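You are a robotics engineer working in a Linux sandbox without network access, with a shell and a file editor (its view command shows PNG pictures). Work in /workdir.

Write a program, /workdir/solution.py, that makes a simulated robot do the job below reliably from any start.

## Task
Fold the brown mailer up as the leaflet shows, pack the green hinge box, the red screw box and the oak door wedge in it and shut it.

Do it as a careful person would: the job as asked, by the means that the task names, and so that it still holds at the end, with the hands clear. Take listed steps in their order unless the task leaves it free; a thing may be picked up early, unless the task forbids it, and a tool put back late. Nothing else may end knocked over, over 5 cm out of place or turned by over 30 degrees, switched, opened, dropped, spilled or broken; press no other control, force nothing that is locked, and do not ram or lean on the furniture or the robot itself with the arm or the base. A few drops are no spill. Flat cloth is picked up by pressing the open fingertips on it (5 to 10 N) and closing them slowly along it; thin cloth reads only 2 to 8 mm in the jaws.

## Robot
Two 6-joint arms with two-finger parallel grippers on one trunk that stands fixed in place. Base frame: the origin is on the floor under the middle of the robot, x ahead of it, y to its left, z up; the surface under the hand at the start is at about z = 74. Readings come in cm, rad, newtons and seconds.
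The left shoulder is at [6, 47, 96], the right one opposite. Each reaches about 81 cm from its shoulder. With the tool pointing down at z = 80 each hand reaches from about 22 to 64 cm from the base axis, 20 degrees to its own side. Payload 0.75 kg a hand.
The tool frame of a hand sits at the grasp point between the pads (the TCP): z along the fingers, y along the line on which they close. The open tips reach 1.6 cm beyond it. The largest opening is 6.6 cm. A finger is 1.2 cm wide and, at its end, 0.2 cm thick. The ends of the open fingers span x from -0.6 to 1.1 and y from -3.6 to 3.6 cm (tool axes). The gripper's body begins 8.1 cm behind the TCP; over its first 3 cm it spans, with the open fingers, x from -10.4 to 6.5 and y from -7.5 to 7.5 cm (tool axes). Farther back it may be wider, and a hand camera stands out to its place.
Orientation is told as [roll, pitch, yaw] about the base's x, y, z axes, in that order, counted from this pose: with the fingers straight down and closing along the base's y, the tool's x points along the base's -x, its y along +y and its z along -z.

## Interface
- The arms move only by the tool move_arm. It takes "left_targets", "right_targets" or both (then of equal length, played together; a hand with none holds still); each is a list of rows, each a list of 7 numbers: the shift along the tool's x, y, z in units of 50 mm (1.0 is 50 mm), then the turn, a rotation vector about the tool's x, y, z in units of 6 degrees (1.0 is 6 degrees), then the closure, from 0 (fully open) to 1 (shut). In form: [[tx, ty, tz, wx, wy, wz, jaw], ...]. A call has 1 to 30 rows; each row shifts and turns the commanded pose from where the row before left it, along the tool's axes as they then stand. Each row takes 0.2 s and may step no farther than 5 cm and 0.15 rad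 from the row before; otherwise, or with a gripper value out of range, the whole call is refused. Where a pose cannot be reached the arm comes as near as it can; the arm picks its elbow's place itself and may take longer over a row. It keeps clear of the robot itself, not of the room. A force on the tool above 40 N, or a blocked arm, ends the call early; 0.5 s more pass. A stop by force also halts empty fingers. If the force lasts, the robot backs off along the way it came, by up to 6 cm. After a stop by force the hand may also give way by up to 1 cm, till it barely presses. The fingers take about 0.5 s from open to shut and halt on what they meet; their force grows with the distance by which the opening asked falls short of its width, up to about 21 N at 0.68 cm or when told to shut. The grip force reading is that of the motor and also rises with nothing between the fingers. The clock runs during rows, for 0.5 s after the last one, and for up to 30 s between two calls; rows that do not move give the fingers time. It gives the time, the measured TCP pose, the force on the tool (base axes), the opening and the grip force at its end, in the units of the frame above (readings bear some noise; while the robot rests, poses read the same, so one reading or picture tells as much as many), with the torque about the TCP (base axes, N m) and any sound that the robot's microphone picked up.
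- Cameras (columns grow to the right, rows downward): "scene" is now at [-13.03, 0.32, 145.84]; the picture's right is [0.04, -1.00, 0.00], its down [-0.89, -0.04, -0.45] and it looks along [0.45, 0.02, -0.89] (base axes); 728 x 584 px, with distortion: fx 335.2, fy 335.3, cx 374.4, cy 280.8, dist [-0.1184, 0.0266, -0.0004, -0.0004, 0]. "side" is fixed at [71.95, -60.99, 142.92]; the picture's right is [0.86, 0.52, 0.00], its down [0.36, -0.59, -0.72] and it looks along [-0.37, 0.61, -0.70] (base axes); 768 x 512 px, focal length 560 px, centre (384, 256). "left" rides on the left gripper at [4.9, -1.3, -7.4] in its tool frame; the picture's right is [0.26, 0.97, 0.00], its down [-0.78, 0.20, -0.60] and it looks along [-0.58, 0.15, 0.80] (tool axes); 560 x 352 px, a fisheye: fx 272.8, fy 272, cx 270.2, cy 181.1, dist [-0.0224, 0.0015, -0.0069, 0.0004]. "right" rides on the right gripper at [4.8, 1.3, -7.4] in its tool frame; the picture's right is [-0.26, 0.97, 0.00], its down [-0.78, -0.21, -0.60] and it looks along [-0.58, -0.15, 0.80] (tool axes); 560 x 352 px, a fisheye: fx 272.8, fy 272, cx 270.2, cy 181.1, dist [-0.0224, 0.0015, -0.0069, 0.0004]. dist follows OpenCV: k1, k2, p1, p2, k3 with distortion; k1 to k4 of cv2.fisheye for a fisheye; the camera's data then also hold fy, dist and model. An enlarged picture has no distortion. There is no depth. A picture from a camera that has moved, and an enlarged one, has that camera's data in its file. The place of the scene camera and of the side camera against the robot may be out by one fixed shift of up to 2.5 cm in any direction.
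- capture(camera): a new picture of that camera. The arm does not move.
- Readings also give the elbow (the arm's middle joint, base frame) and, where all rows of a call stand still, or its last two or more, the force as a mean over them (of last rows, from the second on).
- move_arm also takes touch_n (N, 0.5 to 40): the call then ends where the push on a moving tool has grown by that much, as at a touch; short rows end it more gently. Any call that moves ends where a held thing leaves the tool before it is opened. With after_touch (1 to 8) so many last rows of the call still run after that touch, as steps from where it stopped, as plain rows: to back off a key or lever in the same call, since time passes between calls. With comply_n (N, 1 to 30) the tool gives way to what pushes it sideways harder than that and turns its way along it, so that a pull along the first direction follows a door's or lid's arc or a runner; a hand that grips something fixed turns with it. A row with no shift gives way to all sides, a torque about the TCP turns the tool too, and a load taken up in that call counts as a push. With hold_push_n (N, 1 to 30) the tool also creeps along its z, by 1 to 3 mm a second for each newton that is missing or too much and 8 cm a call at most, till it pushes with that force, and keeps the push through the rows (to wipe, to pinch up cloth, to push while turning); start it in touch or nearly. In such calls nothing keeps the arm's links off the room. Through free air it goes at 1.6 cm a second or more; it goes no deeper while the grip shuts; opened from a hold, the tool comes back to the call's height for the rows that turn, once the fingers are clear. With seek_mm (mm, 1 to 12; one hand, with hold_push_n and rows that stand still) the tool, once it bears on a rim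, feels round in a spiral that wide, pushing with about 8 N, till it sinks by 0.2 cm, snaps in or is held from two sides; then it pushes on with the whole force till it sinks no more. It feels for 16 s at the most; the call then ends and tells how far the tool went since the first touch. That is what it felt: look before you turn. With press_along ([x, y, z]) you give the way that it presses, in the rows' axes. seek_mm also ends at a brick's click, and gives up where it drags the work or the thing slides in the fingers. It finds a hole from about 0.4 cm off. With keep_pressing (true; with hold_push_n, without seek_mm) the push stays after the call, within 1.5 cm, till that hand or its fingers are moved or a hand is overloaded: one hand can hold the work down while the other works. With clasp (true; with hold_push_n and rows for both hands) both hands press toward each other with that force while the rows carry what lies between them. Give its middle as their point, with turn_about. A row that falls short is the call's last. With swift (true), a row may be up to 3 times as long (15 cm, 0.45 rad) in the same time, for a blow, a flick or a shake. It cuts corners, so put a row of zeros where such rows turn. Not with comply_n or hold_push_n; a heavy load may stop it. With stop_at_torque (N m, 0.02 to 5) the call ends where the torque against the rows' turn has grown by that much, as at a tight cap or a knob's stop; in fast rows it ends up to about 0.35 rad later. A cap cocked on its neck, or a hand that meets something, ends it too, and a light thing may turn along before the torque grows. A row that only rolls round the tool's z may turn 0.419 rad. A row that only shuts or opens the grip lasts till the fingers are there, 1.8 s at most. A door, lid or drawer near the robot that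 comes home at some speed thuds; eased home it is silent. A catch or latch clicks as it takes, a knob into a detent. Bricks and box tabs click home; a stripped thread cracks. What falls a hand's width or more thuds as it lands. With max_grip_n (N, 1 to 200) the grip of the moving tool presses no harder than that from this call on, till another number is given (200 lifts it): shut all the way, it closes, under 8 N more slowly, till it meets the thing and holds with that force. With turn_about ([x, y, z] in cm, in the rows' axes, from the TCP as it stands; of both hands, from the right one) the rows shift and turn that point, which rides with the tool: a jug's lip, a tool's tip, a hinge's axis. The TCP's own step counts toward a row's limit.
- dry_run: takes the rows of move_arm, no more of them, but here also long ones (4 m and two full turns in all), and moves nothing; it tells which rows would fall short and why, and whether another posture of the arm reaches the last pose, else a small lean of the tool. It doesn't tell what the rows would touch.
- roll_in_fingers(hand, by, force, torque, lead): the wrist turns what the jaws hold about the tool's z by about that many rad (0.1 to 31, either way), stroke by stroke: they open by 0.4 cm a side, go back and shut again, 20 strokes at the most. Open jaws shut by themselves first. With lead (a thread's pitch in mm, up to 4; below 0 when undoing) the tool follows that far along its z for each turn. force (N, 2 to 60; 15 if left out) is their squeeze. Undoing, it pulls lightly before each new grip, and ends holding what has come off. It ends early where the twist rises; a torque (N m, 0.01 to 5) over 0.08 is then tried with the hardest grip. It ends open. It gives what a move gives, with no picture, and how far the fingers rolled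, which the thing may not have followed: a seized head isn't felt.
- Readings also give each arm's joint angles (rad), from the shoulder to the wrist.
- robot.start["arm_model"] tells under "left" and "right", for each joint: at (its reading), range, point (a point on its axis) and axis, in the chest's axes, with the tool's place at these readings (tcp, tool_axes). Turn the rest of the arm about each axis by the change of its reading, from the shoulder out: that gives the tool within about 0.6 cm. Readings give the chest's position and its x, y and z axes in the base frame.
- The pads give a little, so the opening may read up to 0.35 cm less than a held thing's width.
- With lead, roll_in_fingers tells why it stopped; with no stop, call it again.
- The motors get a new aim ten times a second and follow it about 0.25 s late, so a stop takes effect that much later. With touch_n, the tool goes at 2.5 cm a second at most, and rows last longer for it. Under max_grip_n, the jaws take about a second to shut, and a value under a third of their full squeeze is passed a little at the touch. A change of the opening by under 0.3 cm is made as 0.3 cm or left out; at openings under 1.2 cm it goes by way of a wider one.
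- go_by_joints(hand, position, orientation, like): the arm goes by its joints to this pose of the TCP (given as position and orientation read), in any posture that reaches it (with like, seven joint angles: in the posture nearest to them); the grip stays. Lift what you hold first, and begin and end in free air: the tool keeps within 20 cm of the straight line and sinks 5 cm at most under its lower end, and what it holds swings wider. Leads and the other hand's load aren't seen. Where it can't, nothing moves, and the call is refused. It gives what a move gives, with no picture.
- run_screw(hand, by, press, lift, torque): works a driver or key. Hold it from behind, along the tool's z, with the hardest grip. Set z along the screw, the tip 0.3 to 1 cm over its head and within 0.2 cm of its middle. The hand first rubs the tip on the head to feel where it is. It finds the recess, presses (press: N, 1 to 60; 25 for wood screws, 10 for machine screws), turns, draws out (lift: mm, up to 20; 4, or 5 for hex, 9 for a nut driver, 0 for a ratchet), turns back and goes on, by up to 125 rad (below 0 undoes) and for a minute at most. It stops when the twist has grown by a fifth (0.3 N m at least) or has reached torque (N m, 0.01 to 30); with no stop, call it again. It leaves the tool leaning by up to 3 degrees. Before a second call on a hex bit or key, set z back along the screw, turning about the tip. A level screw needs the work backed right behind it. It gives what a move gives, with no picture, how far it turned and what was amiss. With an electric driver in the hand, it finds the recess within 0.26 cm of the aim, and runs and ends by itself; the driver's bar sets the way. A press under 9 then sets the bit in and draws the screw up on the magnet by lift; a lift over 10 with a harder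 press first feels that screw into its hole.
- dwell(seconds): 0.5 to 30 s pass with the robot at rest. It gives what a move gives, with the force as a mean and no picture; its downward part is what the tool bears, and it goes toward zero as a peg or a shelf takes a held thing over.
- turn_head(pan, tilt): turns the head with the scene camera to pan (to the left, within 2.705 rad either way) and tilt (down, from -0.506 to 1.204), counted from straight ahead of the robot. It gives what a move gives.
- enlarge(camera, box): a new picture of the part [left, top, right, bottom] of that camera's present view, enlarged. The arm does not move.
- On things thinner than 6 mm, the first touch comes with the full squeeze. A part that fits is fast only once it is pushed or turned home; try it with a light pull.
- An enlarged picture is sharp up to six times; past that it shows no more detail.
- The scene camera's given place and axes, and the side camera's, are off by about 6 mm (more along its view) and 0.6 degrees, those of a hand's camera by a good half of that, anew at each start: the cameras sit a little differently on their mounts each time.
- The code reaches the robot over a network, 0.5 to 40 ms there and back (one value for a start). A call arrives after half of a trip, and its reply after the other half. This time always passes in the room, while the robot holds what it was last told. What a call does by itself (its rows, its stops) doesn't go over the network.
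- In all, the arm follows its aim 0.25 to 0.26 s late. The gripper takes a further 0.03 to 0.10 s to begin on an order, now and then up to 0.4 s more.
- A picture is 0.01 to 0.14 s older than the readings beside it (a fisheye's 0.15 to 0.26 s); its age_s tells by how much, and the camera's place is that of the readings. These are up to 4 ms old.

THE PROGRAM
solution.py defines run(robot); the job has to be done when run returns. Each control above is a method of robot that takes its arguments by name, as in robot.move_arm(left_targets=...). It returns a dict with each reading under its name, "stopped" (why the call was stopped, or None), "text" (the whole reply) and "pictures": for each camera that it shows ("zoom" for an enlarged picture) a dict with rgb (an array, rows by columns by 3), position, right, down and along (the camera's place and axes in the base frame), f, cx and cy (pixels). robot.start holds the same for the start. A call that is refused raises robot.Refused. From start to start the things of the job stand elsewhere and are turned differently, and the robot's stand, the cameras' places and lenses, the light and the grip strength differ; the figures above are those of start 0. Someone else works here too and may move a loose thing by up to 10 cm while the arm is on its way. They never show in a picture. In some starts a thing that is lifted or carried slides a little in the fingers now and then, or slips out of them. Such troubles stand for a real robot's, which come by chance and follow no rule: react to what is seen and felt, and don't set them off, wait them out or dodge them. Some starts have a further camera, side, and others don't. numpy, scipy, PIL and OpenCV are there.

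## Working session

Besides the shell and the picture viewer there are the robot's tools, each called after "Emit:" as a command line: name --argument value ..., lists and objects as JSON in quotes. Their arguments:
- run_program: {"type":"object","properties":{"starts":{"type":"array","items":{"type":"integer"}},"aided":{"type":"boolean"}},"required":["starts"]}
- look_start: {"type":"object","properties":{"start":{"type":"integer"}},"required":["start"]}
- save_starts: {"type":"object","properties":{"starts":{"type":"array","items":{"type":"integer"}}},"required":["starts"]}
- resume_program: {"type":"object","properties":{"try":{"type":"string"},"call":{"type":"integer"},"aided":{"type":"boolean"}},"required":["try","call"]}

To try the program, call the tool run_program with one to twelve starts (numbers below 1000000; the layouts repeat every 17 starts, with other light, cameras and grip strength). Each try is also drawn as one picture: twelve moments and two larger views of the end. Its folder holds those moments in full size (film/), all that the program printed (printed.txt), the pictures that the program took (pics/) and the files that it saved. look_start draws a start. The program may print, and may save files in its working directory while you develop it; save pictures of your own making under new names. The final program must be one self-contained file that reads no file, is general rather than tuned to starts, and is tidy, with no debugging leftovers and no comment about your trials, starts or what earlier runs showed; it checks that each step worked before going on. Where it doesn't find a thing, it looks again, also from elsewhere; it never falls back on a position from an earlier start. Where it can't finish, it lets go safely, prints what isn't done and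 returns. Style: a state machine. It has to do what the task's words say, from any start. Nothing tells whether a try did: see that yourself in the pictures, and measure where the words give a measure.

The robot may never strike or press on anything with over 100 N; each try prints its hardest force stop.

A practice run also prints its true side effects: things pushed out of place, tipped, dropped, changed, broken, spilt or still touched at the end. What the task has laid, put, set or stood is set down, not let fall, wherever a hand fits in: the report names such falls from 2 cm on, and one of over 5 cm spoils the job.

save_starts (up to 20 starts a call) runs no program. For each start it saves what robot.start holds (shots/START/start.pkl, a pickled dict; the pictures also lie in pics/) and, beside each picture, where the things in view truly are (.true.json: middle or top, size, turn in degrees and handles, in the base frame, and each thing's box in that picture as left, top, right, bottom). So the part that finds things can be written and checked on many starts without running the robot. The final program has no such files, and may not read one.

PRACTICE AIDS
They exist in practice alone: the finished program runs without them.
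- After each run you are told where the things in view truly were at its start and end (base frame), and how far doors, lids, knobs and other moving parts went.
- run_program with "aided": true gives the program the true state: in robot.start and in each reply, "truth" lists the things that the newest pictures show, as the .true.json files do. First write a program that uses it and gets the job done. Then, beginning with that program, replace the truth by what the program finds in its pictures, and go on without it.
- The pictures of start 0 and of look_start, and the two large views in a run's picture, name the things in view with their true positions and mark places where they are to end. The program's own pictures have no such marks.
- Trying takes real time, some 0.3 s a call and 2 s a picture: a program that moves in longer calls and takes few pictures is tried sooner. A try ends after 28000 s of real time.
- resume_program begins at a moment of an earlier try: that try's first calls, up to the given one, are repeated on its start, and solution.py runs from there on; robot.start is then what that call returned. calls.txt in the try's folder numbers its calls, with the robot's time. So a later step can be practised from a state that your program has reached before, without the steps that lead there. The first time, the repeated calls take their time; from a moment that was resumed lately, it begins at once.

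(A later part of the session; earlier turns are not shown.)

```bash
cd /workdir && sed -n 340,666p src/p9_job.py
```

```text
    def roll_sides(self):
        """Raise the outer walls and roll the inner walls over the ears, down to their slots.

        A side that is rolled already is only pinched, to hold the box.
        """
        def at(_, wall, roll, along, pitch, lean, play, inward, downward):
            tip = strip_point(wall, roll, along)
            gap = np.clip((FLOOR_X + CARD / 2 + play - tip[0]) / sin(pitch), 0, WIDE) if wall > 85 else WIDE
            return Spot(tip, astride(pitch, lean), gap, UPPER, vec(-inward, 0, -downward))

        again = 7 * (max(map(self.mailer.roll, HANDS)) > 70)
        rows = ramp([(0, 34, 15, 3, 35, 0, 3, 0, 0), (4, 60, 22, 3, 35, 0, 3, 1.5, -0.5),
                     (8, 86, 40, 3, 35, 0, 1.5, 2.5, 1.5), (11, 88, 70, 2.8, 44, 0, 0.4, 2, 4),
                     (14, 88, 95, 2.7, 56, -5, 0, 0, 6), (17, 88, 115, 2.9, 68, -10, 0, 0, 6),
                     (20, 88, 135, 3.4, 78, -16, -0.1, 0, 5), (23, 89, 157, 4.1, 85, -20, -0.2, 0, 2 + again),
                     (26, 90, 180, 3.9, 85, -20, -0.55, 0, again - 2)], 1)
        self.unpressed = list(HANDS)
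        rolled, wide = {hand: self.mailer.rolled(hand) for hand in HANDS}, SIDE_PINCH.opened(4.5)
        self.approach({hand: wide.backed(6.5) if rolled[hand] else Spot(vec(21, 0, 8), astride(35), 5, UPPER)
                       for hand in HANDS})
        for hand in filter(rolled.get, HANDS):
            self.move({hand: [wide]})
            upright = SIDE_PINCH._replace(axes=astride(91, -20))
            self.move({hand: [upright] * 4 + [upright.pushing(0, 0, -14)]})
        if not all(rolled.values()):
            self.move({hand: [at(*row) for row in rows] for hand in HANDS if not rolled[hand]}, 0.8, 0.06)
        self.move(both([SIDE_PINCH.pushing(0, 0, 2)] * 5))
        spots = {hand: SIDE_PINCH.at_height(self.spot(hand, measured=True).tip[2]) for hand in HANDS}
        for hand in filter(self.jammed, HANDS):
            spots[hand] = rocked(spots[hand], -7)
            self.move({hand: [spots[hand]] * 5}, turn_step=0.04)
        jammed = {hand: self.jammed(hand) for hand in HANDS}
        if not any(jammed.values()):
            self.room.mailer = self.mailer.moved_to(SIDES_PLACE)
        self.move({hand: [spot] for hand, spot in spots.items()}, 1.0, 0.04)
        back = [at(*row[:6], 1, 0, 0) for row in rows[-3:13:-2]]
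        for hand in sorted(HANDS, key=lambda hand: (not jammed[hand], rolled[hand])):
            if not jammed[hand]:
                self.seat_tabs(hand, spots[hand])
            self.move({hand: back + [back[-1].moved(4, 0, 5)]})
        self.expect(SIDES_ROLLED)

    def jammed(self, hand):
        """Whether the tabs of a pinched side drag on the floor short of their slots; rocking outward lifts them."""
        return self.arms[hand].width > 1.2

    def seat_tabs(self, hand, pinch):
        """Rock the jaws inward on a pinched side, which draws its inner wall down along the outer one."""
        self.move({hand: [rocked(pinch, 12.5)] * 3}, turn_step=0.04)
        self.move({hand: [rocked(pinch, 12.5).opened(2.2)] * 4})
        self.move({hand: [pinch.opened(2.2)]})

    def press_ridge(self, hand):
        """Press the top of a side down till the tabs of its inner wall sit in their slots."""
        top = Spot(vec(8.85, -2.2, 6.65), aim(180, 88), 2)
        self.approach({hand: top.moved(0, 0, 2.5)})
        for force in (8, 18):
            self.move({hand: [top, top.pushing(0, 0, -force)]}, 0.7)
        self.move({hand: [top, top.moved(0, 0, 2.5)]})
        self.unpressed.remove(hand)

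    # Packing

    def on_table(self, camera):
        """The things that a camera shows outside the box, with their places."""
        view = TopView(camera, self.mailer)
        region = (view.x < self.room.leaflet_x) & ~(view.mailer & self.mailer.rolled(LEFT))
        found = {item: view.find(item, region) for item in ITEMS if item not in self.packed}
        return {item: place for item, place in found.items() if place}

    def find_items(self):
        self.stand_aside()
        self.items = self.on_table(self.sight.scene())

    def locate(self, item):
        """Where a thing lies; if the head camera did not show it, the hands look from elsewhere."""
        for hand, spot in itertools.product(HANDS, LOOKOUTS):
            if item in self.items:
                break
            self.travel({hand: spot}, SIDES_PLACE)
            self.body.dwell(0.5)
            self.items = self.on_table(self.sight.hand(hand)) | self.items
        if item not in self.items:
            raise Trouble(f"the {item.name} is not to be seen")
        return self.items[item]

    def grasp_way(self, hand, place, gap):
        """The way point that takes a thing lying at a place by its long sides."""
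        arm, options = self.arms[hand], []
        for lean, turn in itertools.product((0, 8, -8, 15, -15), (0, 180)):
            tip = vec(0.13 * cos(turn), 0, max(0.45, 0.15 + gap / 2 * sin(abs(lean))))
            way = place.way(Spot(tip, about_x(lean) @ aim(turn, 106), gap))
            q = arm.posture(way)
            room = -1 if q is None else deck_distance(arm_points(arm, q - arm.offset, gap))
            if room > 0:
                options.append((-min(room, 1), abs(lean), abs(q[5] - SIGN[hand]), way))
        if not options:
            raise Trouble(f"the {hand} hand cannot reach {np.round(place.origin)}")
        return min(options, key=lambda option: option[:3])[3]

    def pick(self, item):
        """Take a thing off the table; gives the hand and the way point at which it was taken."""
        place, gap = self.locate(item), min(FULL_GAP, item.size[1] + 2.4)
        hand = LEFT if place.y > 0 else RIGHT
        for _ in range(3):
            way = self.grasp_way(hand, place, gap)
            self.room.travel({hand: way._replace(p=way.p + 6 * UP, gap=FULL_GAP)})
            self.body.dwell(0.5)
            view = TopView(self.sight.hand(hand), self.mailer)
            before, place = place, view.find(item, np.hypot(view.x - place.x, view.y - place.y) < 17)
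            if place is None:
                raise Trouble(f"the {item.name} is not under the hand")
            if np.linalg.norm(place.origin - before.origin) < 1.5 and abs(wrap(place.yaw - before.yaw, 180)) < 15:
                break
        way = self.grasp_way(hand, place, gap)
        self.room.travel({hand: way._replace(p=way.p + 3.5 * UP)})
        self.body.move({hand: [way]}, 1.2)
        if self.arms[hand].pose()[0][2] > way.p[2] + 1.1:
            raise Trouble(f"a finger has landed on the {item.name}")
        self.body.grip(hand, 0)
        if not LEAST_WIDTH < self.arms[hand].width < item.size[1] + 0.5:
            raise Trouble(f"the jaws missed the {item.name}")
        return hand, way._replace(gap=0)

    def set_down(self, hand, way, above):
        """Lower what a hand holds from above a way point till it rests on something, and let go."""
        arm, up = self.arms[hand], unit(above)
        for height in (2.4, 1.5, 0.7, 0.1):
            goal = way._replace(p=way.p + height * up)
            self.body.move({hand: [goal]}, 1.2)
            if arm.width < LEAST_WIDTH:
                raise Trouble("the thing has slipped out")
            if (arm.pose()[0] - goal.p) @ up > 0.55:
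                break
        gap = min(FULL_GAP, arm.width + 0.8)
        self.body.grip(hand, gap)
        self.body.move({hand: [way._replace(p=way.p + above, gap=gap)]}, 1.5)

    def carry(self, item, deliver):
        """Pick a thing up and deliver it; where that fails, it is put back."""
        hand, start = self.pick(item)
        try:
            self.body.move({hand: [start._replace(p=start.p + 3 * UP)]})
            deliver(hand)
        except Trouble:
            if self.arms[hand].width > LEAST_WIDTH and self.arms[hand].gap == 0:
                self.room.travel({hand: start._replace(p=start.p + 3 * UP)})
                self.set_down(hand, start, 5 * UP)
            raise

    def set_aside(self, item):
        """Put a thing that lies where the hands have to work further out."""
        def trouble_at(spot):
            distances = {other: np.linalg.norm(spot.origin - place.origin) for other, place in self.items.items()}
            return distances.pop(item) + 10 * sum(max(0, 11 - distance) for distance in distances.values())

        def deliver(hand):
            spots = [Place(x, -SIGN[hand] * y, 0) for y in (42, 47, 52) for x in range(int(self.front_wall_place.x) - 8, 54, 2)]
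            end = self.grasp_way(hand, min(spots, key=trouble_at), 0)
            self.room.travel({hand: end._replace(p=end.p + 3 * UP)})
            self.set_down(hand, end, 5 * UP)

        self.find_items()
        self.carry(item, deliver)
        self.find_items()

    def pack(self, item):
        """Lay a thing on the floor of the box, and see that it shows there."""
        def is_in():
            self.find_items()
            floor = box_floor(self.sight.whole, self.mailer)
            change = np.abs(floor - self.floor_before.setdefault(item, floor)).max(1)
            return np.mean(change > 0.12) > 0.05

        def deliver(hand):
            x = item.slot * SIGN[hand]
            tilt = -12 * np.sign(x) * (abs(x) > 2)
            down = Spot(vec(x, 0.4, CARD + 0.45 + self.arms[hand].width / 2 * sin(abs(tilt))), about_y(tilt) @ aim(-90, 106))
            above = down.moved(*about_y(tilt) @ UP * 9)
            way = self.mailer.way(self.spot(hand).at_height(above.tip[2]), hand)
            self.body.move({hand: [way]})
            self.approach({hand: above})
            way = self.mailer.way(down, hand)
            self.set_down(hand, way, self.mailer.way(above, hand).p - way.p)

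        self.expect(SIDES_ROLLED)
        if not is_in() or item in self.items:
            self.carry(item, deliver)
            if not is_in():
                raise Trouble(f"the {item.name} does not show in the box")
        self.packed.append(item)

    # The lid

    def fold_wings(self):
        """Fold both wings square and carry the lid down by them till they are inside the box."""
        def at(lid, wing, gap=0, out=0):
            tip, turn = on_panel("right lid wing", lid_folds(lid, wing), WING_X + 2.8, LID_Y + 7.2, out)
            return Spot(tip, about_x(max(0, 86 - lid)) @ turn @ aim(258, 0, 90), gap)

        lid = self.mailer.lid_angle()
        wings = {hand: self.mailer.folds[f"{hand} lid wing"] for hand in HANDS}
        self.approach({hand: at(lid, wings[hand], 4).backed(5) for hand in HANDS})
        upright = max(lid, 86)
        self.move({hand: [at(lid, wings[hand], 4), at(upright, wings[hand], 1.5)] for hand in HANDS}, 1.0)
        self.pinch(*HANDS)
        self.move({hand: [at(upright, wing) for wing in np.linspace(wings[hand], 92, 8)]
                   + [at(angle, 92) for angle in np.linspace(upright, 122, 6)] for hand in HANDS}, 1.0, 0.08)
        self.room.mailer = self.mailer.moved_to(Place(36.5, -1, SQUARE))
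        self.move(both([at(angle, 91) for angle in (122, 130, 138, 143, 148)]), 1.0, 0.08)
        self.body.dwell(5)
        self.move(both([at(137, 89)]))
        self.move(both([at(137, 89, 2.2)] * 3))
        self.move(both([at(137, 89, 2.2).backed(4.5), at(135, 80, 2.2, 4).backed(7)]), 1.5)
        self.expect(lid_folds(128, 87))

    def hold_ridge(self, ready):
        """Hold the box by the top of its right side, the left hand standing ready."""
        top = Spot(vec(8.85, 2.4, 6.7), aim(180, 70), 3.5)
        self.approach({RIGHT: top.moved(2.7, 0, 1.3), LEFT: ready})
        self.move({RIGHT: [top.moved(0, 0, 0.9), top, top.pushing(-0.6, 0, -5), top.pushing(-1.7, 0, -14)]}, 0.7)
        if self.spot(RIGHT, measured=True).tip[2] < 6:
            raise Trouble("the hand slid off the side of the box")
        self.glance()

    def leave_ridge(self):
        spot = self.spot(RIGHT)
        self.move({RIGHT: [spot.moved(0.3, 0, 0), spot.moved(1.2, 0, 1.3), spot.moved(7, 0, 3.3)]})

    def crease_tuck_flap(self):
        """Pinch the tuck flap from the side and turn it past square."""
        def at(tuck, gap=0):
            tip, turn = on_panel("tuck flap", lid_folds(lid, tuck=tuck), 6.4, TUCK_Y + 3.1)
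            return Spot(tip, turn @ aim(180, 0, -90), gap)

        lid, tuck = self.mailer.lid_angle(), self.mailer.folds["tuck flap"]
        self.hold_ridge(at(tuck, 6).backed(6))
        self.move({LEFT: [at(tuck, 6)]}, 2.0)
        self.pinch(LEFT)
        self.move({LEFT: [at(angle) for angle in np.linspace(tuck, 102, 11)]})
        self.body.dwell(5)
        self.move({LEFT: [at(angle) for angle in (90, 75, 60, 48)]}, 1.5, 0.14)
        self.body.grip(LEFT, 2.5)
        self.move({LEFT: [at(48, 2.5).backed(9)]}, 2.0)
        self.leave_ridge()
        self.expect({"tuck flap": 47})

    def tuck_in(self):
        """Bend the tuck flap under with the lower finger and bring the lid down with the upper one."""
        def at(lid, tuck, pitch, play, force=0, downward=0, under=0.15):
            tip, flap = on_panel("tuck flap", lid_folds(lid, tuck=tuck), 1, TUCK_Y + 3.3, under)
            top, turn = on_panel("lid", lid_folds(lid), 1, TUCK_Y, 0.15)
            axes = aim(90, pitch, -90)
            gap = abs((top - tip) @ turn[:, 2] / (axes[:, 1] @ turn[:, 2]))
            return Spot(tip, axes, min(WIDE, gap + play), -UP, force * flap[:, 2] + downward * turn[:, 2])

        lid, tuck = self.mailer.lid_angle(), self.mailer.folds["tuck flap"]
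        self.hold_ridge(at(lid, tuck, 52, 2, under=2.2))
        self.move({LEFT: [at(lid, tuck, 54, 2, under=0.5)]})
        rows = [(lid + 2, tuck + 5, 56, 2, 1), (max(lid + 2, 134), 62, 57, 1.8, 2), (max(lid, 136), 74, 56, 1.5, 2.5),
                (138, 85, 55, 1.2, 3), (140, 98, 55, 0.6, 3.5), (141, 106, 55, 0.1, 4), (141, 114, 54, -0.1, 4, 1),
                (146, 114, 50, -0.1, 4, 2), (151, 114, 46, -0.1, 4, 2), (155, 113, 43, -0.1, 4, 2),
                (159, 112, 40, -0.1, 4, 2)]
        self.move({LEFT: [at(*row) for row in rows]}, 0.6)
        self.body.dwell(1)
        self.move({LEFT: [at(159, 112, 40, 0).backed(distance) for distance in (0, 6)]})
        self.leave_ridge()
        self.expect({"lid": 66, "tuck flap": 104})

    def press_lid(self):
        def at(lid, force=0, under=0.15):
            tip, _ = on_panel("lid", lid_folds(lid), 1, LID_Y + 9.3, under)
            return Spot(tip, aim(90, 65, -90), push=-force * UP)

        lid = min(self.mailer.lid_angle(), 170)
        self.hold_ridge(at(lid, under=2.5))
        self.move({LEFT: [at(*row) for row in ramp([(lid, 0), (174, 4), (183, 7)], 5)]}, 0.6)
        self.leave_ridge()
        self.body.dwell(6)
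        self.move({LEFT: [at(180), at(180, under=4)]}, 0.7)
        self.expect(lid_folds(180, 89, 88))

    # Running

    def back_off(self):
        """Let go and draw both hands back the way they point."""
        for hand, arm in self.arms.items():
            p, R = arm.pose()
            gap = min(FULL_GAP, arm.width + 2) if arm.width > arm.gap + 0.08 else arm.gap
            try:
                self.body.move({hand: [Way(p, R, gap, NO_PUSH)] * 3})
                self.body.move({hand: [Way(p - 6 * R[:, 2] + UP, R, gap, NO_PUSH)]})
            except Trouble as trouble:
                print(f"While backing off: {trouble}")

    def attempt(self, action, *arguments):
        """Do a step and tell whether it went through; if not, the hands let go."""
        try:
            action(*arguments)
            return True
        except (Trouble, ValueError, cv2.error) as trouble:
            print(f"{action.__name__}: {trouble}")
            self.back_off()
            return False

    def step(self, *state):
        """Do a state's step and look at what came of it; tells whether the mailer was seen."""
        self.attempt(*state)
        return self.sight.arm_errors is None or any(map(self.attempt, (self.inspect, self.search) * 2))

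    def left_to_do(self):
        folded = self.mailer is not None and all(map(self.mailer.rolled, HANDS))
        return (["folding the mailer up"] * (not folded)
                + [f"packing the {item.name}" for item in ITEMS if item not in self.packed] + ["shutting the lid"])

    def run(self):
        while state := self.next_state():
            name = state[0].__name__, *state[1:]
            self.tries[name] += 1
            if self.tries[name] > MOST_TRIES or not self.step(*state):
                print(f"Gave up at {name[0]}. Not done: {', '.join(self.left_to_do())}.")
                break
        self.attempt(self.stand_aside)


def run(robot):
    Job(robot).run()
```

```bash
cd /workdir && cat src/p6_table.py src/p7_sight.py src/p8_bench.py
```

```text
# --------------------------------------------------------------------------
# What else is on the table
# --------------------------------------------------------------------------

# colour: the mask that shows it; size: length, width and the heights of its two ends; slot: its X in the box.
Item = namedtuple("Item", "name colour size slot")
ITEMS = (Item("green hinge box", "green", (8.2, 4.2, 1.8, 1.8), -4.6),
         Item("oak door wedge", "card", (8.6, 3.0, 1.9, 0.2), 5.1),
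         Item("red screw box", "red", (5.8, 3.6, 1.8, 1.8), 0.55))


def item_corners(item, place):
    length, width, *heights = item.size
    corners = [(end * length / 2, side * width / 2, z)
               for end, height in zip((-1, 1), heights) for side in (-1, 1) for z in (0, height)]
    return corners @ place.axes.T + place.origin


def box_floor(camera, mailer):
    """The colours, as logarithms, of the part of the box's floor that shows over its front wall."""
    xs, ys = np.mgrid[-8:8.1:0.25, -1.5:4.6:0.25].reshape(2, -1)
    pixels = camera.project(np.c_[xs, ys, np.full_like(xs, 1.2)] @ mailer.axes.T + mailer.origin)
    smooth = cv2.GaussianBlur(camera.picture["rgb"].astype(np.float32), (0, 0), 1)
    return np.log(np.transpose([sample(plane, pixels) for plane in cv2.split(smooth)]) + 6)


class TopView:
    """A picture redrawn as if all in it lay flat on the table; rows run along x and columns along y."""

    CORNER, SIZE, SCALE = vec(10, -66), (90, 132), 5

    def __init__(self, camera, mailer):
        self.camera, colours = camera, Colours(camera.picture["rgb"])
        self.x, self.y = np.indices(np.multiply(self.SIZE, self.SCALE)) / self.SCALE + self.CORNER[:, None, None]
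        pixels = camera.project(np.stack([self.x, self.y, np.full_like(self.x, TABLE_Z)], -1)).reshape(*self.x.shape, 2)
        self.table, card, green, red = (sample(mask, pixels) > 0.4
                                        for mask in (colours.table, colours.card, colours.green, colours.red))
        self.mailer = self.grown(sum(self.cover(outline) for outline in mailer.outlines().values()), 0.8)
        card = cv2.morphologyEx((card & ~self.mailer).astype(np.uint8), cv2.MORPH_OPEN, np.ones((5, 5))) > 0
        self.masks = {"green": green, "red": red, "card": card}

    def grown(self, mask, distance):
        return cv2.distanceTransform((mask == 0).astype(np.uint8), cv2.DIST_L2, 3) <= distance * self.SCALE

    def cover(self, points):
        """The part of the view that a convex thing hides."""
        eye = self.camera.place
        flat = eye[:2] + (points - eye)[:, :2] * ((eye[2] - TABLE_Z) / np.maximum(eye[2] - points[:, 2:], 0.5))
        hull = cv2.convexHull(np.round((flat - self.CORNER)[:, ::-1] * self.SCALE * 16).astype(np.int32))
        return cv2.fillConvexPoly(np.zeros(self.x.shape, np.uint8), hull, 1, shift=4) > 0

    def blobs(self, mask):
        """Connected parts of a mask, the largest first."""
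        count, labels, stats, _ = cv2.connectedComponentsWithStats(mask.astype(np.uint8))
        return [labels == k for k in sorted(range(1, count), key=lambda k: -stats[k, cv2.CC_STAT_AREA])[:12]]

    def near_edge(self):
        """The x from which on the table is seen."""
        bare = (self.table | self.mailer).sum(1) < 55 * self.SCALE
        return self.x[bare & (self.x[:, 0] < 35), 0].max(initial=self.CORNER[0])

    def leaflet_foot(self):
        """The x at which the leaflet stands, from the brown drawings low on it."""
        drawings = self.masks["card"] & (self.x > 52) & (np.abs(self.y) < 40)
        return min((self.x[blob].min() for blob in self.blobs(drawings) if blob.sum() > 48 * self.SCALE ** 2),
                   default=80) - 2.5

    def find(self, item, region):
        """Where an item lies within a region of the view, or None. Parts of it may be hidden."""
        mask = self.masks[item.colour] & region
        area = item.size[0] * item.size[1] * self.SCALE ** 2
        best, best_score = None, 0.25 * area
        for blob in self.blobs(self.grown(mask, 0.8))[:5]:
            hull = cv2.convexHull(cv2.findNonZero((blob & mask).astype(np.uint8)))
            solid = cv2.fillConvexPoly(np.zeros(mask.shape, np.uint8), hull, 1) > 0
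            if not 0.25 * area < solid.sum() < 3.5 * area:
                continue
            evidence = np.where(solid, 1, -self.table.astype(np.int8))

            def score(x):
                covered = evidence[self.cover(item_corners(item, Place(*x)))]
                return covered.sum() - 0.1 * len(covered) - np.sum(solid) + np.sum(covered > 0)

            starts = sorted((vec(self.x[solid].mean(), self.y[solid].mean(), yaw) for yaw in range(0, 360, 20)), key=score)
            x = max((climb(score, start, (0.8, 0.8, 8), 3) for start in starts[-3:]), key=score)
            if score(x) > best_score:
                best, best_score = Place(*x), score(x)
        return best
class Sight:
    """The calibrated cameras and what they find."""

    def __init__(self, body):
        self.body = body
        self.head_error = np.zeros(6)
        self.arm_errors = None
        self.whole = None

    def scene(self, mailer=None):
        """The head camera with a new picture: of the whole table, or enlarged round the mailer."""
        if mailer is None:
            self.whole = Camera(self.body.picture("scene")).moved(self.head_error)
            return self.whole
        pixels = self.whole.project(np.vstack(list(mailer.outlines().values())))
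        box = np.clip([pixels.min(0) - 22, pixels.max(0) + 22], 0, self.whole.picture["rgb"].shape[1::-1])
        return Camera(self.body.picture("scene", box.ravel())).moved(self.head_error)

    def shot(self, hand):
        picture, arm = self.body.picture(hand), self.body.arms[hand]
        return Shot(arm, arm.q_read, arm.pose_read, picture)

    def hand(self, hand):
        return hand_camera(self.shot(hand), self.arm_errors[hand])

    def search(self, mailer):
        """Look all over the table for the mailer, folded as it is thought to be."""
        camera = self.scene()
        match = Match(camera.picture, shrink=2)

        def overlap(x):
            return match.overlap(camera, mailer.moved_to(Place(*x)))

        grid = sorted(itertools.product(range(22, 60, 5), range(-30, 31, 5), range(-180, 180, 20)), key=overlap)
        x = max((climb(overlap, vec(*x), (2.5, 2.5, 10), 3) for x in grid[-6:]), key=overlap)
        found = mailer.moved_to(Place(*x))
        if overlap(x) < 0.55 * silhouette(camera, found, match.evidence.shape, match.shrink).sum():
            raise Trouble("the mailer is not to be seen")
        return self.track(found)

    def track(self, mailer):
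        """The mailer's place as the head camera sees it."""
        return fit_place(View(self.scene(mailer), mailer), mailer)

    def inspect(self, mailer, fixed):
        """Its place and its folds as all three cameras see them."""
        views = [View(camera, mailer) for camera in (self.hand(LEFT), self.hand(RIGHT), self.scene(mailer))]
        seen = fit_mailer(views, mailer, fixed)
        hits, wrong = np.sum([view.agreement(view.camera, seen) for view in views], 0)
        if hits < 100 or wrong > 0.5 * hits:
            raise Trouble("the mailer does not look as it should")
        return seen

    def calibrate(self, shots, blank):
        """Learn the errors of arms and cameras from pictures of the blank; gives its true place."""
        self.arm_errors, blank = fit_arms(shots, blank)
        for hand, arm in self.body.arms.items():
            arm.recalibrate(np.radians(self.arm_errors[hand][:6]), self.arm_errors[hand][12:])
        camera = self.scene(blank)
        _, self.head_error, _ = place_camera(Match(camera.picture), camera, blank, [0], np.repeat([1.5, 0.6], 3),
                                             (16, 10, 6, 4, 3))
        self.scene()
        return blank
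# --------------------------------------------------------------------------
# Hands at the mailer
# --------------------------------------------------------------------------

WIDE = 6.5
SQUARE = -90                                                   # the yaw at which the lid lies away from the robot
FLOOR_HOLD = Spot(vec(2, -1.9, CARD), aim(180, 74), 1.4)
EDGE_HOLD = Spot(vec(8.9, 1.5, CARD), aim(180, 43), 2)
WATCH = Spot(vec(25, -2, 17), aim(180, 72), FULL_GAP)


def both(spots):
    return {hand: spots for hand in HANDS}


class Bench:
    """Moves told in the mailer's frame, and the knowledge of where it is."""

    def __init__(self, robot):
        self.body = Body(robot)
        self.arms, self.room, self.sight = self.body.arms, Room(self.body), Sight(self.body)

    @property
    def mailer(self):
        return self.room.mailer

    def expect(self, folds):
        self.room.mailer = self.mailer.folded(folds)

    def glance(self):
        """Find the mailer's place anew while the hands are at it."""
        self.room.mailer = self.sight.track(self.mailer)

    def inspect(self):
        """Stand back and see how the mailer lies and is folded."""
        for _ in range(3):
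            before = self.mailer
            self.travel(both(WATCH), Place(np.clip(before.x, 33, 44), np.clip(before.y, -8, 8), SQUARE))
            self.body.dwell(0.5)
            for arm in self.arms.values():
                arm.trim()
            self.room.mailer = self.sight.inspect(before, self.hidden_folds())
            if self.mailer.near(before, 2.5, 10):
                break

    def stand_aside(self):
        self.room.travel({hand: parked(hand, (28, 46, 97)) for hand in HANDS})

    def search(self):
        """Clear the view and look all over the table for the mailer."""
        self.stand_aside()
        self.room.mailer = self.sight.search(self.mailer)
        self.inspect()

    def spot(self, hand, finger=None, measured=False):
        return self.mailer.spot(self.arms[hand], finger, measured)

    def move(self, spots, step=1.0, turn_step=0.1, frame=None):
        """Move hands along straight lines through a list of spots each."""
        frame = frame or self.mailer
        self.body.move({hand: [frame.way(spot, hand) for spot in path] for hand, path in spots.items()},
                       step, turn_step)

    def travel(self, spots, frame=None):
        self.room.travel({hand: (frame or self.mailer).way(spot, hand) for hand, spot in spots.items()})

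    def approach(self, spots, frame=None):
        """Travel to the mailer and make sure that it is still there."""
        before = self.mailer
        self.travel(spots, frame)
        self.glance()
        if not self.mailer.near(before, 1.5, 6):
            raise Trouble("the mailer has been moved")

    def land(self, spots, frame=None):
        """Lower fingertips till they bear on something; gives the spots at the heights reached."""
        frame, landed = frame or self.mailer, {}
        spots = {hand: spot.moved(0, 0, max(-1.05 * spot.axes[2, 0], 0.5 * spot.axes[2, 0])) for hand, spot in spots.items()}
        self.move({hand: [spot.moved(0, 0, 1)] for hand, spot in spots.items()}, 1.5, frame=frame)
        for depth in (0.45, 0.9, 1.35):
            self.move({hand: [spots[hand].moved(0, 0, -depth)] for hand in spots if hand not in landed}, 0.5, frame=frame)
            for hand, spot in spots.items():
                height = frame.spot(self.arms[hand], spot.finger, measured=True).tip[2]
                if hand not in landed and height > spot.tip[2] - depth + 0.35:
                    landed[hand] = spot.at_height(height)
            if len(landed) == len(spots):
                break
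        if any(hand not in landed or abs(landed[hand].tip[2] - spot.tip[2]) > 0.9 for hand, spot in spots.items()):
            raise Trouble("the fingertips did not meet what they should")
        return landed

    def hold(self, hand, spot, force, above, ready, to_land=None):
        """Press the mailer down with one hand, the other standing ready or landing as well."""
        self.approach({hand: spot.moved(0, 0, above), OTHER[hand]: ready})
        landed = self.land({hand: spot} | ({OTHER[hand]: to_land} if to_land else {}))
        self.move({hand: [landed[hand].pushing(0, 0, -force)]})
        self.glance()
        return landed

    def let_go(self, hand, *shift):
        spot = self.spot(hand)
        self.move({hand: [spot, spot.moved(0, 0, 0.8), spot.moved(*shift)]}, 2.0)

    def drag(self, spot, start, goal, hands=HANDS):
        """Slide the mailer under the hands, which go from one frame to another."""
        self.approach(dict.fromkeys(hands, spot.moved(0, 0, 4)), start)
        pressed = {hand: [spot.pushing(0, 0, -7)] for hand, spot in self.land(dict.fromkeys(hands, spot), start).items()}
        self.move(pressed, frame=start)
        turn = wrap(goal.yaw - start.yaw)
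        frames = [Place(*(start.origin + (goal.origin - start.origin) * part)[:2], start.yaw + turn * part)
                  for part in np.linspace(0, 1, 2 + int(abs(turn) / 8))]
        paths = {hand: [frame.way(pressed[hand][0], hand) for frame in frames] for hand in hands}
        self.body.move({hand: [way._replace(push=way.push + 4 * unit(way.p - last.p)) for last, way in zip(path, path[1:])]
                        for hand, path in paths.items()}, 1.0, 0.05)
        self.move({hand: [pressed[hand][0].pushing(0, 0, 0), spot.moved(0, 0, 4)] for hand in hands}, 2.0, frame=goal)
        x, y, _ = goal.origin + about_z(turn) @ (self.mailer.origin - start.origin)
        self.room.mailer = self.mailer.moved_to(Place(x, y, self.mailer.yaw + turn))

    def lift_edge(self, hand, holder, above, hinge, outward, length, axes, top):
        """Crease a panel that lies flat: the outer finger leans on its edge and takes it up by friction.

        The other hand holds the blank against that, and still does so at the end.
        """
        def at(angle, inward=0, upward=0, beyond=-0.3):
            tip = hinge + (length + beyond) * (outward * cos(angle) + UP * sin(angle))
            return Spot(tip, axes, WIDE, outward, UP * upward - outward * inward)

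        other, outside = OTHER[hand], at(0, beyond=0.8)
        landed = self.hold(other, holder, 16, above, outside.moved(0, 0, 3), outside)
        hinge, held = hinge + UP * landed[hand].tip[2], self.spot(other)

        def against(force):
            return held._replace(push=0.4 * force * outward * [-1, 1, 1] - 16 * UP)

        seating = [(5, -2), (6, 0), (6, 0), (6, 0), (4, -4), (4, -5), (7, -3)]
        self.move({hand: [at(0, *push) for push in seating], other: [against(push[0]) for push in seating]}, 0.4)
        angles = np.r_[1.5, 4, np.arange(7, top + 1, 6)]
        forces = 7 / np.maximum(cos(angles), 0.72)
        self.move({hand: [at(angle, force * cos(angle), min(angle / 15, 1.5) - 0.8 * force * sin(angle))
                          for angle, force in zip(angles, forces)]}, 0.7)
        self.body.dwell(4)
        self.move({hand: [at(top - 10, 4), at(top - 20, 2), at(top - 30), at(0, beyond=2).moved(0, 0, 2.5)],
                   other: [against(0)]})
        return landed[hand].tip[2]
```

```bash
cd /workdir && cat dev_solution.py devjob.py
```

```text
import sys; sys.path.insert(0,'/workdir')
from devjob import *
def run(robot): Dev(robot,quiet=True,until=lambda l,k:k>60).run()
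"""Runs Job in practice: logs, checkpoints, records pictures; optionally the truth stands in for the mailer's perception."""
from harness import *
import time,cv2,traceback
def pack_pic(p): p=dict(p); p['rgb']=cv2.imencode('.png',p['rgb'])[1]; return p
def label(state): return ' '.join(getattr(a,'__name__',getattr(a,'name',a if isinstance(a,str) else '')) for a in state)
def believed(m,s):
    if m is None: return ''
    x=unknowns_of(m); t=s.spy.truth.get('brown mailer',{}).get('tilt',0)
    T=' '.join(f"{short(k)}={v['now']:.0f}" for k,v in s.spy.truth.items() if 'wall top' in k and v['now']>20)
    return ' '.join(f'{short(n)}={x[3+k]:.0f}' for k,n in enumerate(FOLDS))+f' {T} |[{m.x:.1f}, {m.y:.1f}, 0] {wrap(m.yaw):.0f} t{t}'
class Dev:
    def __init__(s,robot,use_truth=True,ck=None,until=None,tweak=None,verbose=False,quiet=False):
        s.quiet=quiet; s.seen=set()
        s.use_truth=use_truth; s.until=until; s.k=0; s.map=None; s.spy=spy=Spy(robot); s.nrec=0; s.verbose=verbose; s.aided='truth' in robot.start
        s.job=job=Job(spy)
        if ck:
            d=pickle.load(open(f'/workdir/runs/{ck[0]}/ck_{ck[1]:02d}.pkl','rb'))
            assert abs(robot.start['t']-d['t'])<0.3,(robot.start['t'],d['t'],d['n'])
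            spy.n=d['n']; spy.truth={**d['truth'],**spy.truth}; s.map=d['map']; s.k=ck[1]; s.job=job=d['job']; job.body.robot=spy
        if tweak: tweak(job)
    def true(s):
        m=s.spy.mailer()
        if s.map is None: return m
        a,b=s.map; t=b.yaw-a.yaw; o=b.origin+about_z(t)@(m.origin-a.origin); return Mailer(o[0],o[1],m.yaw+t,m.folds)
    def record(s,kind,cams,guess,got=None):
        T=s.true() if s.aided else None; s.nrec+=1; a=s.job.arms
        pickle.dump(dict(kind=kind,state=s.state,cams={k:(pack_pic(c.picture),c.place,c.axes) for k,c in cams.items()},guess=guess,true=T,got=got,seen=s.spy.seen,tilt=s.spy.truth.get('brown mailer',{}).get('tilt'),arms={h:(a[h].q_read+a[h].offset,a[h].width) for h in HANDS},items={i.name:s.spy.truth.get(i.name) for i in ITEMS},foot=s.job.room.leaflet_x),open(f'obs_{s.k:02d}_{s.nrec:03d}.pkl','wb'))
    def patch(s):
        track0,insp0=Sight.track,Sight.inspect; cams={}
        for name in('scene','hand'):
            def w(sight,*a,f=getattr(Sight,name),name=name):
                c=f(sight,*a); cams[a[0] if name=='hand' else name]=c; s.seen|=s.spy.seen; return c
            setattr(Sight,name,w)
        def cmp(got,folds):
            if not s.aided or s.map is None: return
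            T=s.true(); e=vec(got.x-T.x,got.y-T.y,wrap(got.yaw-T.yaw)); a,b=unknowns_of(got),unknowns_of(T)
            bad=[f'{short(n)}{a[3+k]:.0f}/{b[3+k]:.0f}' for k,n in enumerate(FOLDS) if folds and n in s.seen and abs(a[3+k]-b[3+k])>(25 if n=='tuck flap' and b[3+k]<5 or 'inner' in n and b[3+k]>80 else 12 if 'ear' in n else 7)]
            if bad or abs(e[:2]).max()>0.35 or abs(e[2])>1.5: print('  SIGHT',e,*bad)
        def track(sight,m):
            cams.clear(); s.seen=set(); got=track0(sight,m); s.record('track',dict(cams),m,got); cmp(got,False); return got
        def inspect(sight,m,fixed):
            cams.clear(); s.seen=set(); got=None
            try: got=insp0(sight,m,fixed); cmp(got,True); return got
            finally: s.record('inspect',dict(cams),m,got)
        Sight.track,Sight.inspect=track,inspect
        cal=Sight.calibrate
        def calibrate(sight,shots,blank):
            M=cal(sight,shots,blank)
            if s.aided: s.map=s.spy.mailer(),M; print('  cal',vec(M.x-s.map[0].x,M.y-s.map[0].y,wrap(M.yaw-s.map[0].yaw)),*[e[:6].round(1) for e in sight.arm_errors.values()])
            s.state='calibrate'; s.record('whole',{'scene':sight.whole},M); return M
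        Sight.calibrate=calibrate
        find=TopView.find
        def found(view,item,region):
            p=find(view,item,region); t=s.spy.truth.get(item.name)
            if t and s.map and view.camera.picture.get('model')=='fisheye':
                a,b=s.map; o=b.origin+about_z(b.yaw-a.yaw)@(np.array(t['centre'])-a.origin)
                print('  item',item.name,p and vec(p.x-o[0],p.y-o[1],wrap(p.yaw-t['yaw']-b.yaw+a.yaw,180))); s.record('item',{'hand':view.camera},s.job.mailer,p)
            return p
        TopView.find=found
        move=Bench.move
        def logged(b,spots,*a,**k):
            try: move(b,spots,*a,**k)
            finally:
                if s.aided:
                    T=s.true(); x=' '.join(f"{h[0]}{T.spot(b.arms[h],p[-1].finger,True).tip}<{p[-1].tip} F{(b.arms[h].force@T.axes*[SIGN[h],1,1]).round(0)} w{b.arms[h].width:.2f}" for h,p in spots.items())
                    print('   ',s.spy.n,x,s.spy.ang(),file=s.log,flush=True)
        Bench.move=logged
    def run(s):
        out=sys.stdout
        if s.quiet: sys.stdout=open('log.txt','w')
        s.log=open('moves.txt','w'); s.patch(); step=Job.step; job=s.job
        def logged(job,*state):
            s.state=label(state); robot=job.body.robot; job.body.robot=None; name=state[0].__name__,*state[1:]; job.tries[name]-=1
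            pickle.dump(dict(n=s.spy.n,t=s.spy.t,truth=s.spy.truth,map=s.map,job=job),open(f'ck_{s.k:02d}.pkl','wb')); job.body.robot=robot; job.tries[name]+=1
            if s.until and s.until(s.state,s.k): raise StopIteration
            n=s.spy.n; print(f'[{s.k}] {s.state} @{n}',file=s.log,flush=True)
            try: ok=step(job,*state)
            finally: print(f'[{s.k}] @{n} {s.state} t{s.spy.t:.0f}:',believed(job.mailer,s),flush=True)
            s.k+=1; return ok
        Job.step=logged
        try: job.run()
        except StopIteration: pass
        except Exception: traceback.print_exc(file=sys.stdout)
        sys.stdout.flush(); sys.stdout=out; open('out.txt','w').write('done')
```

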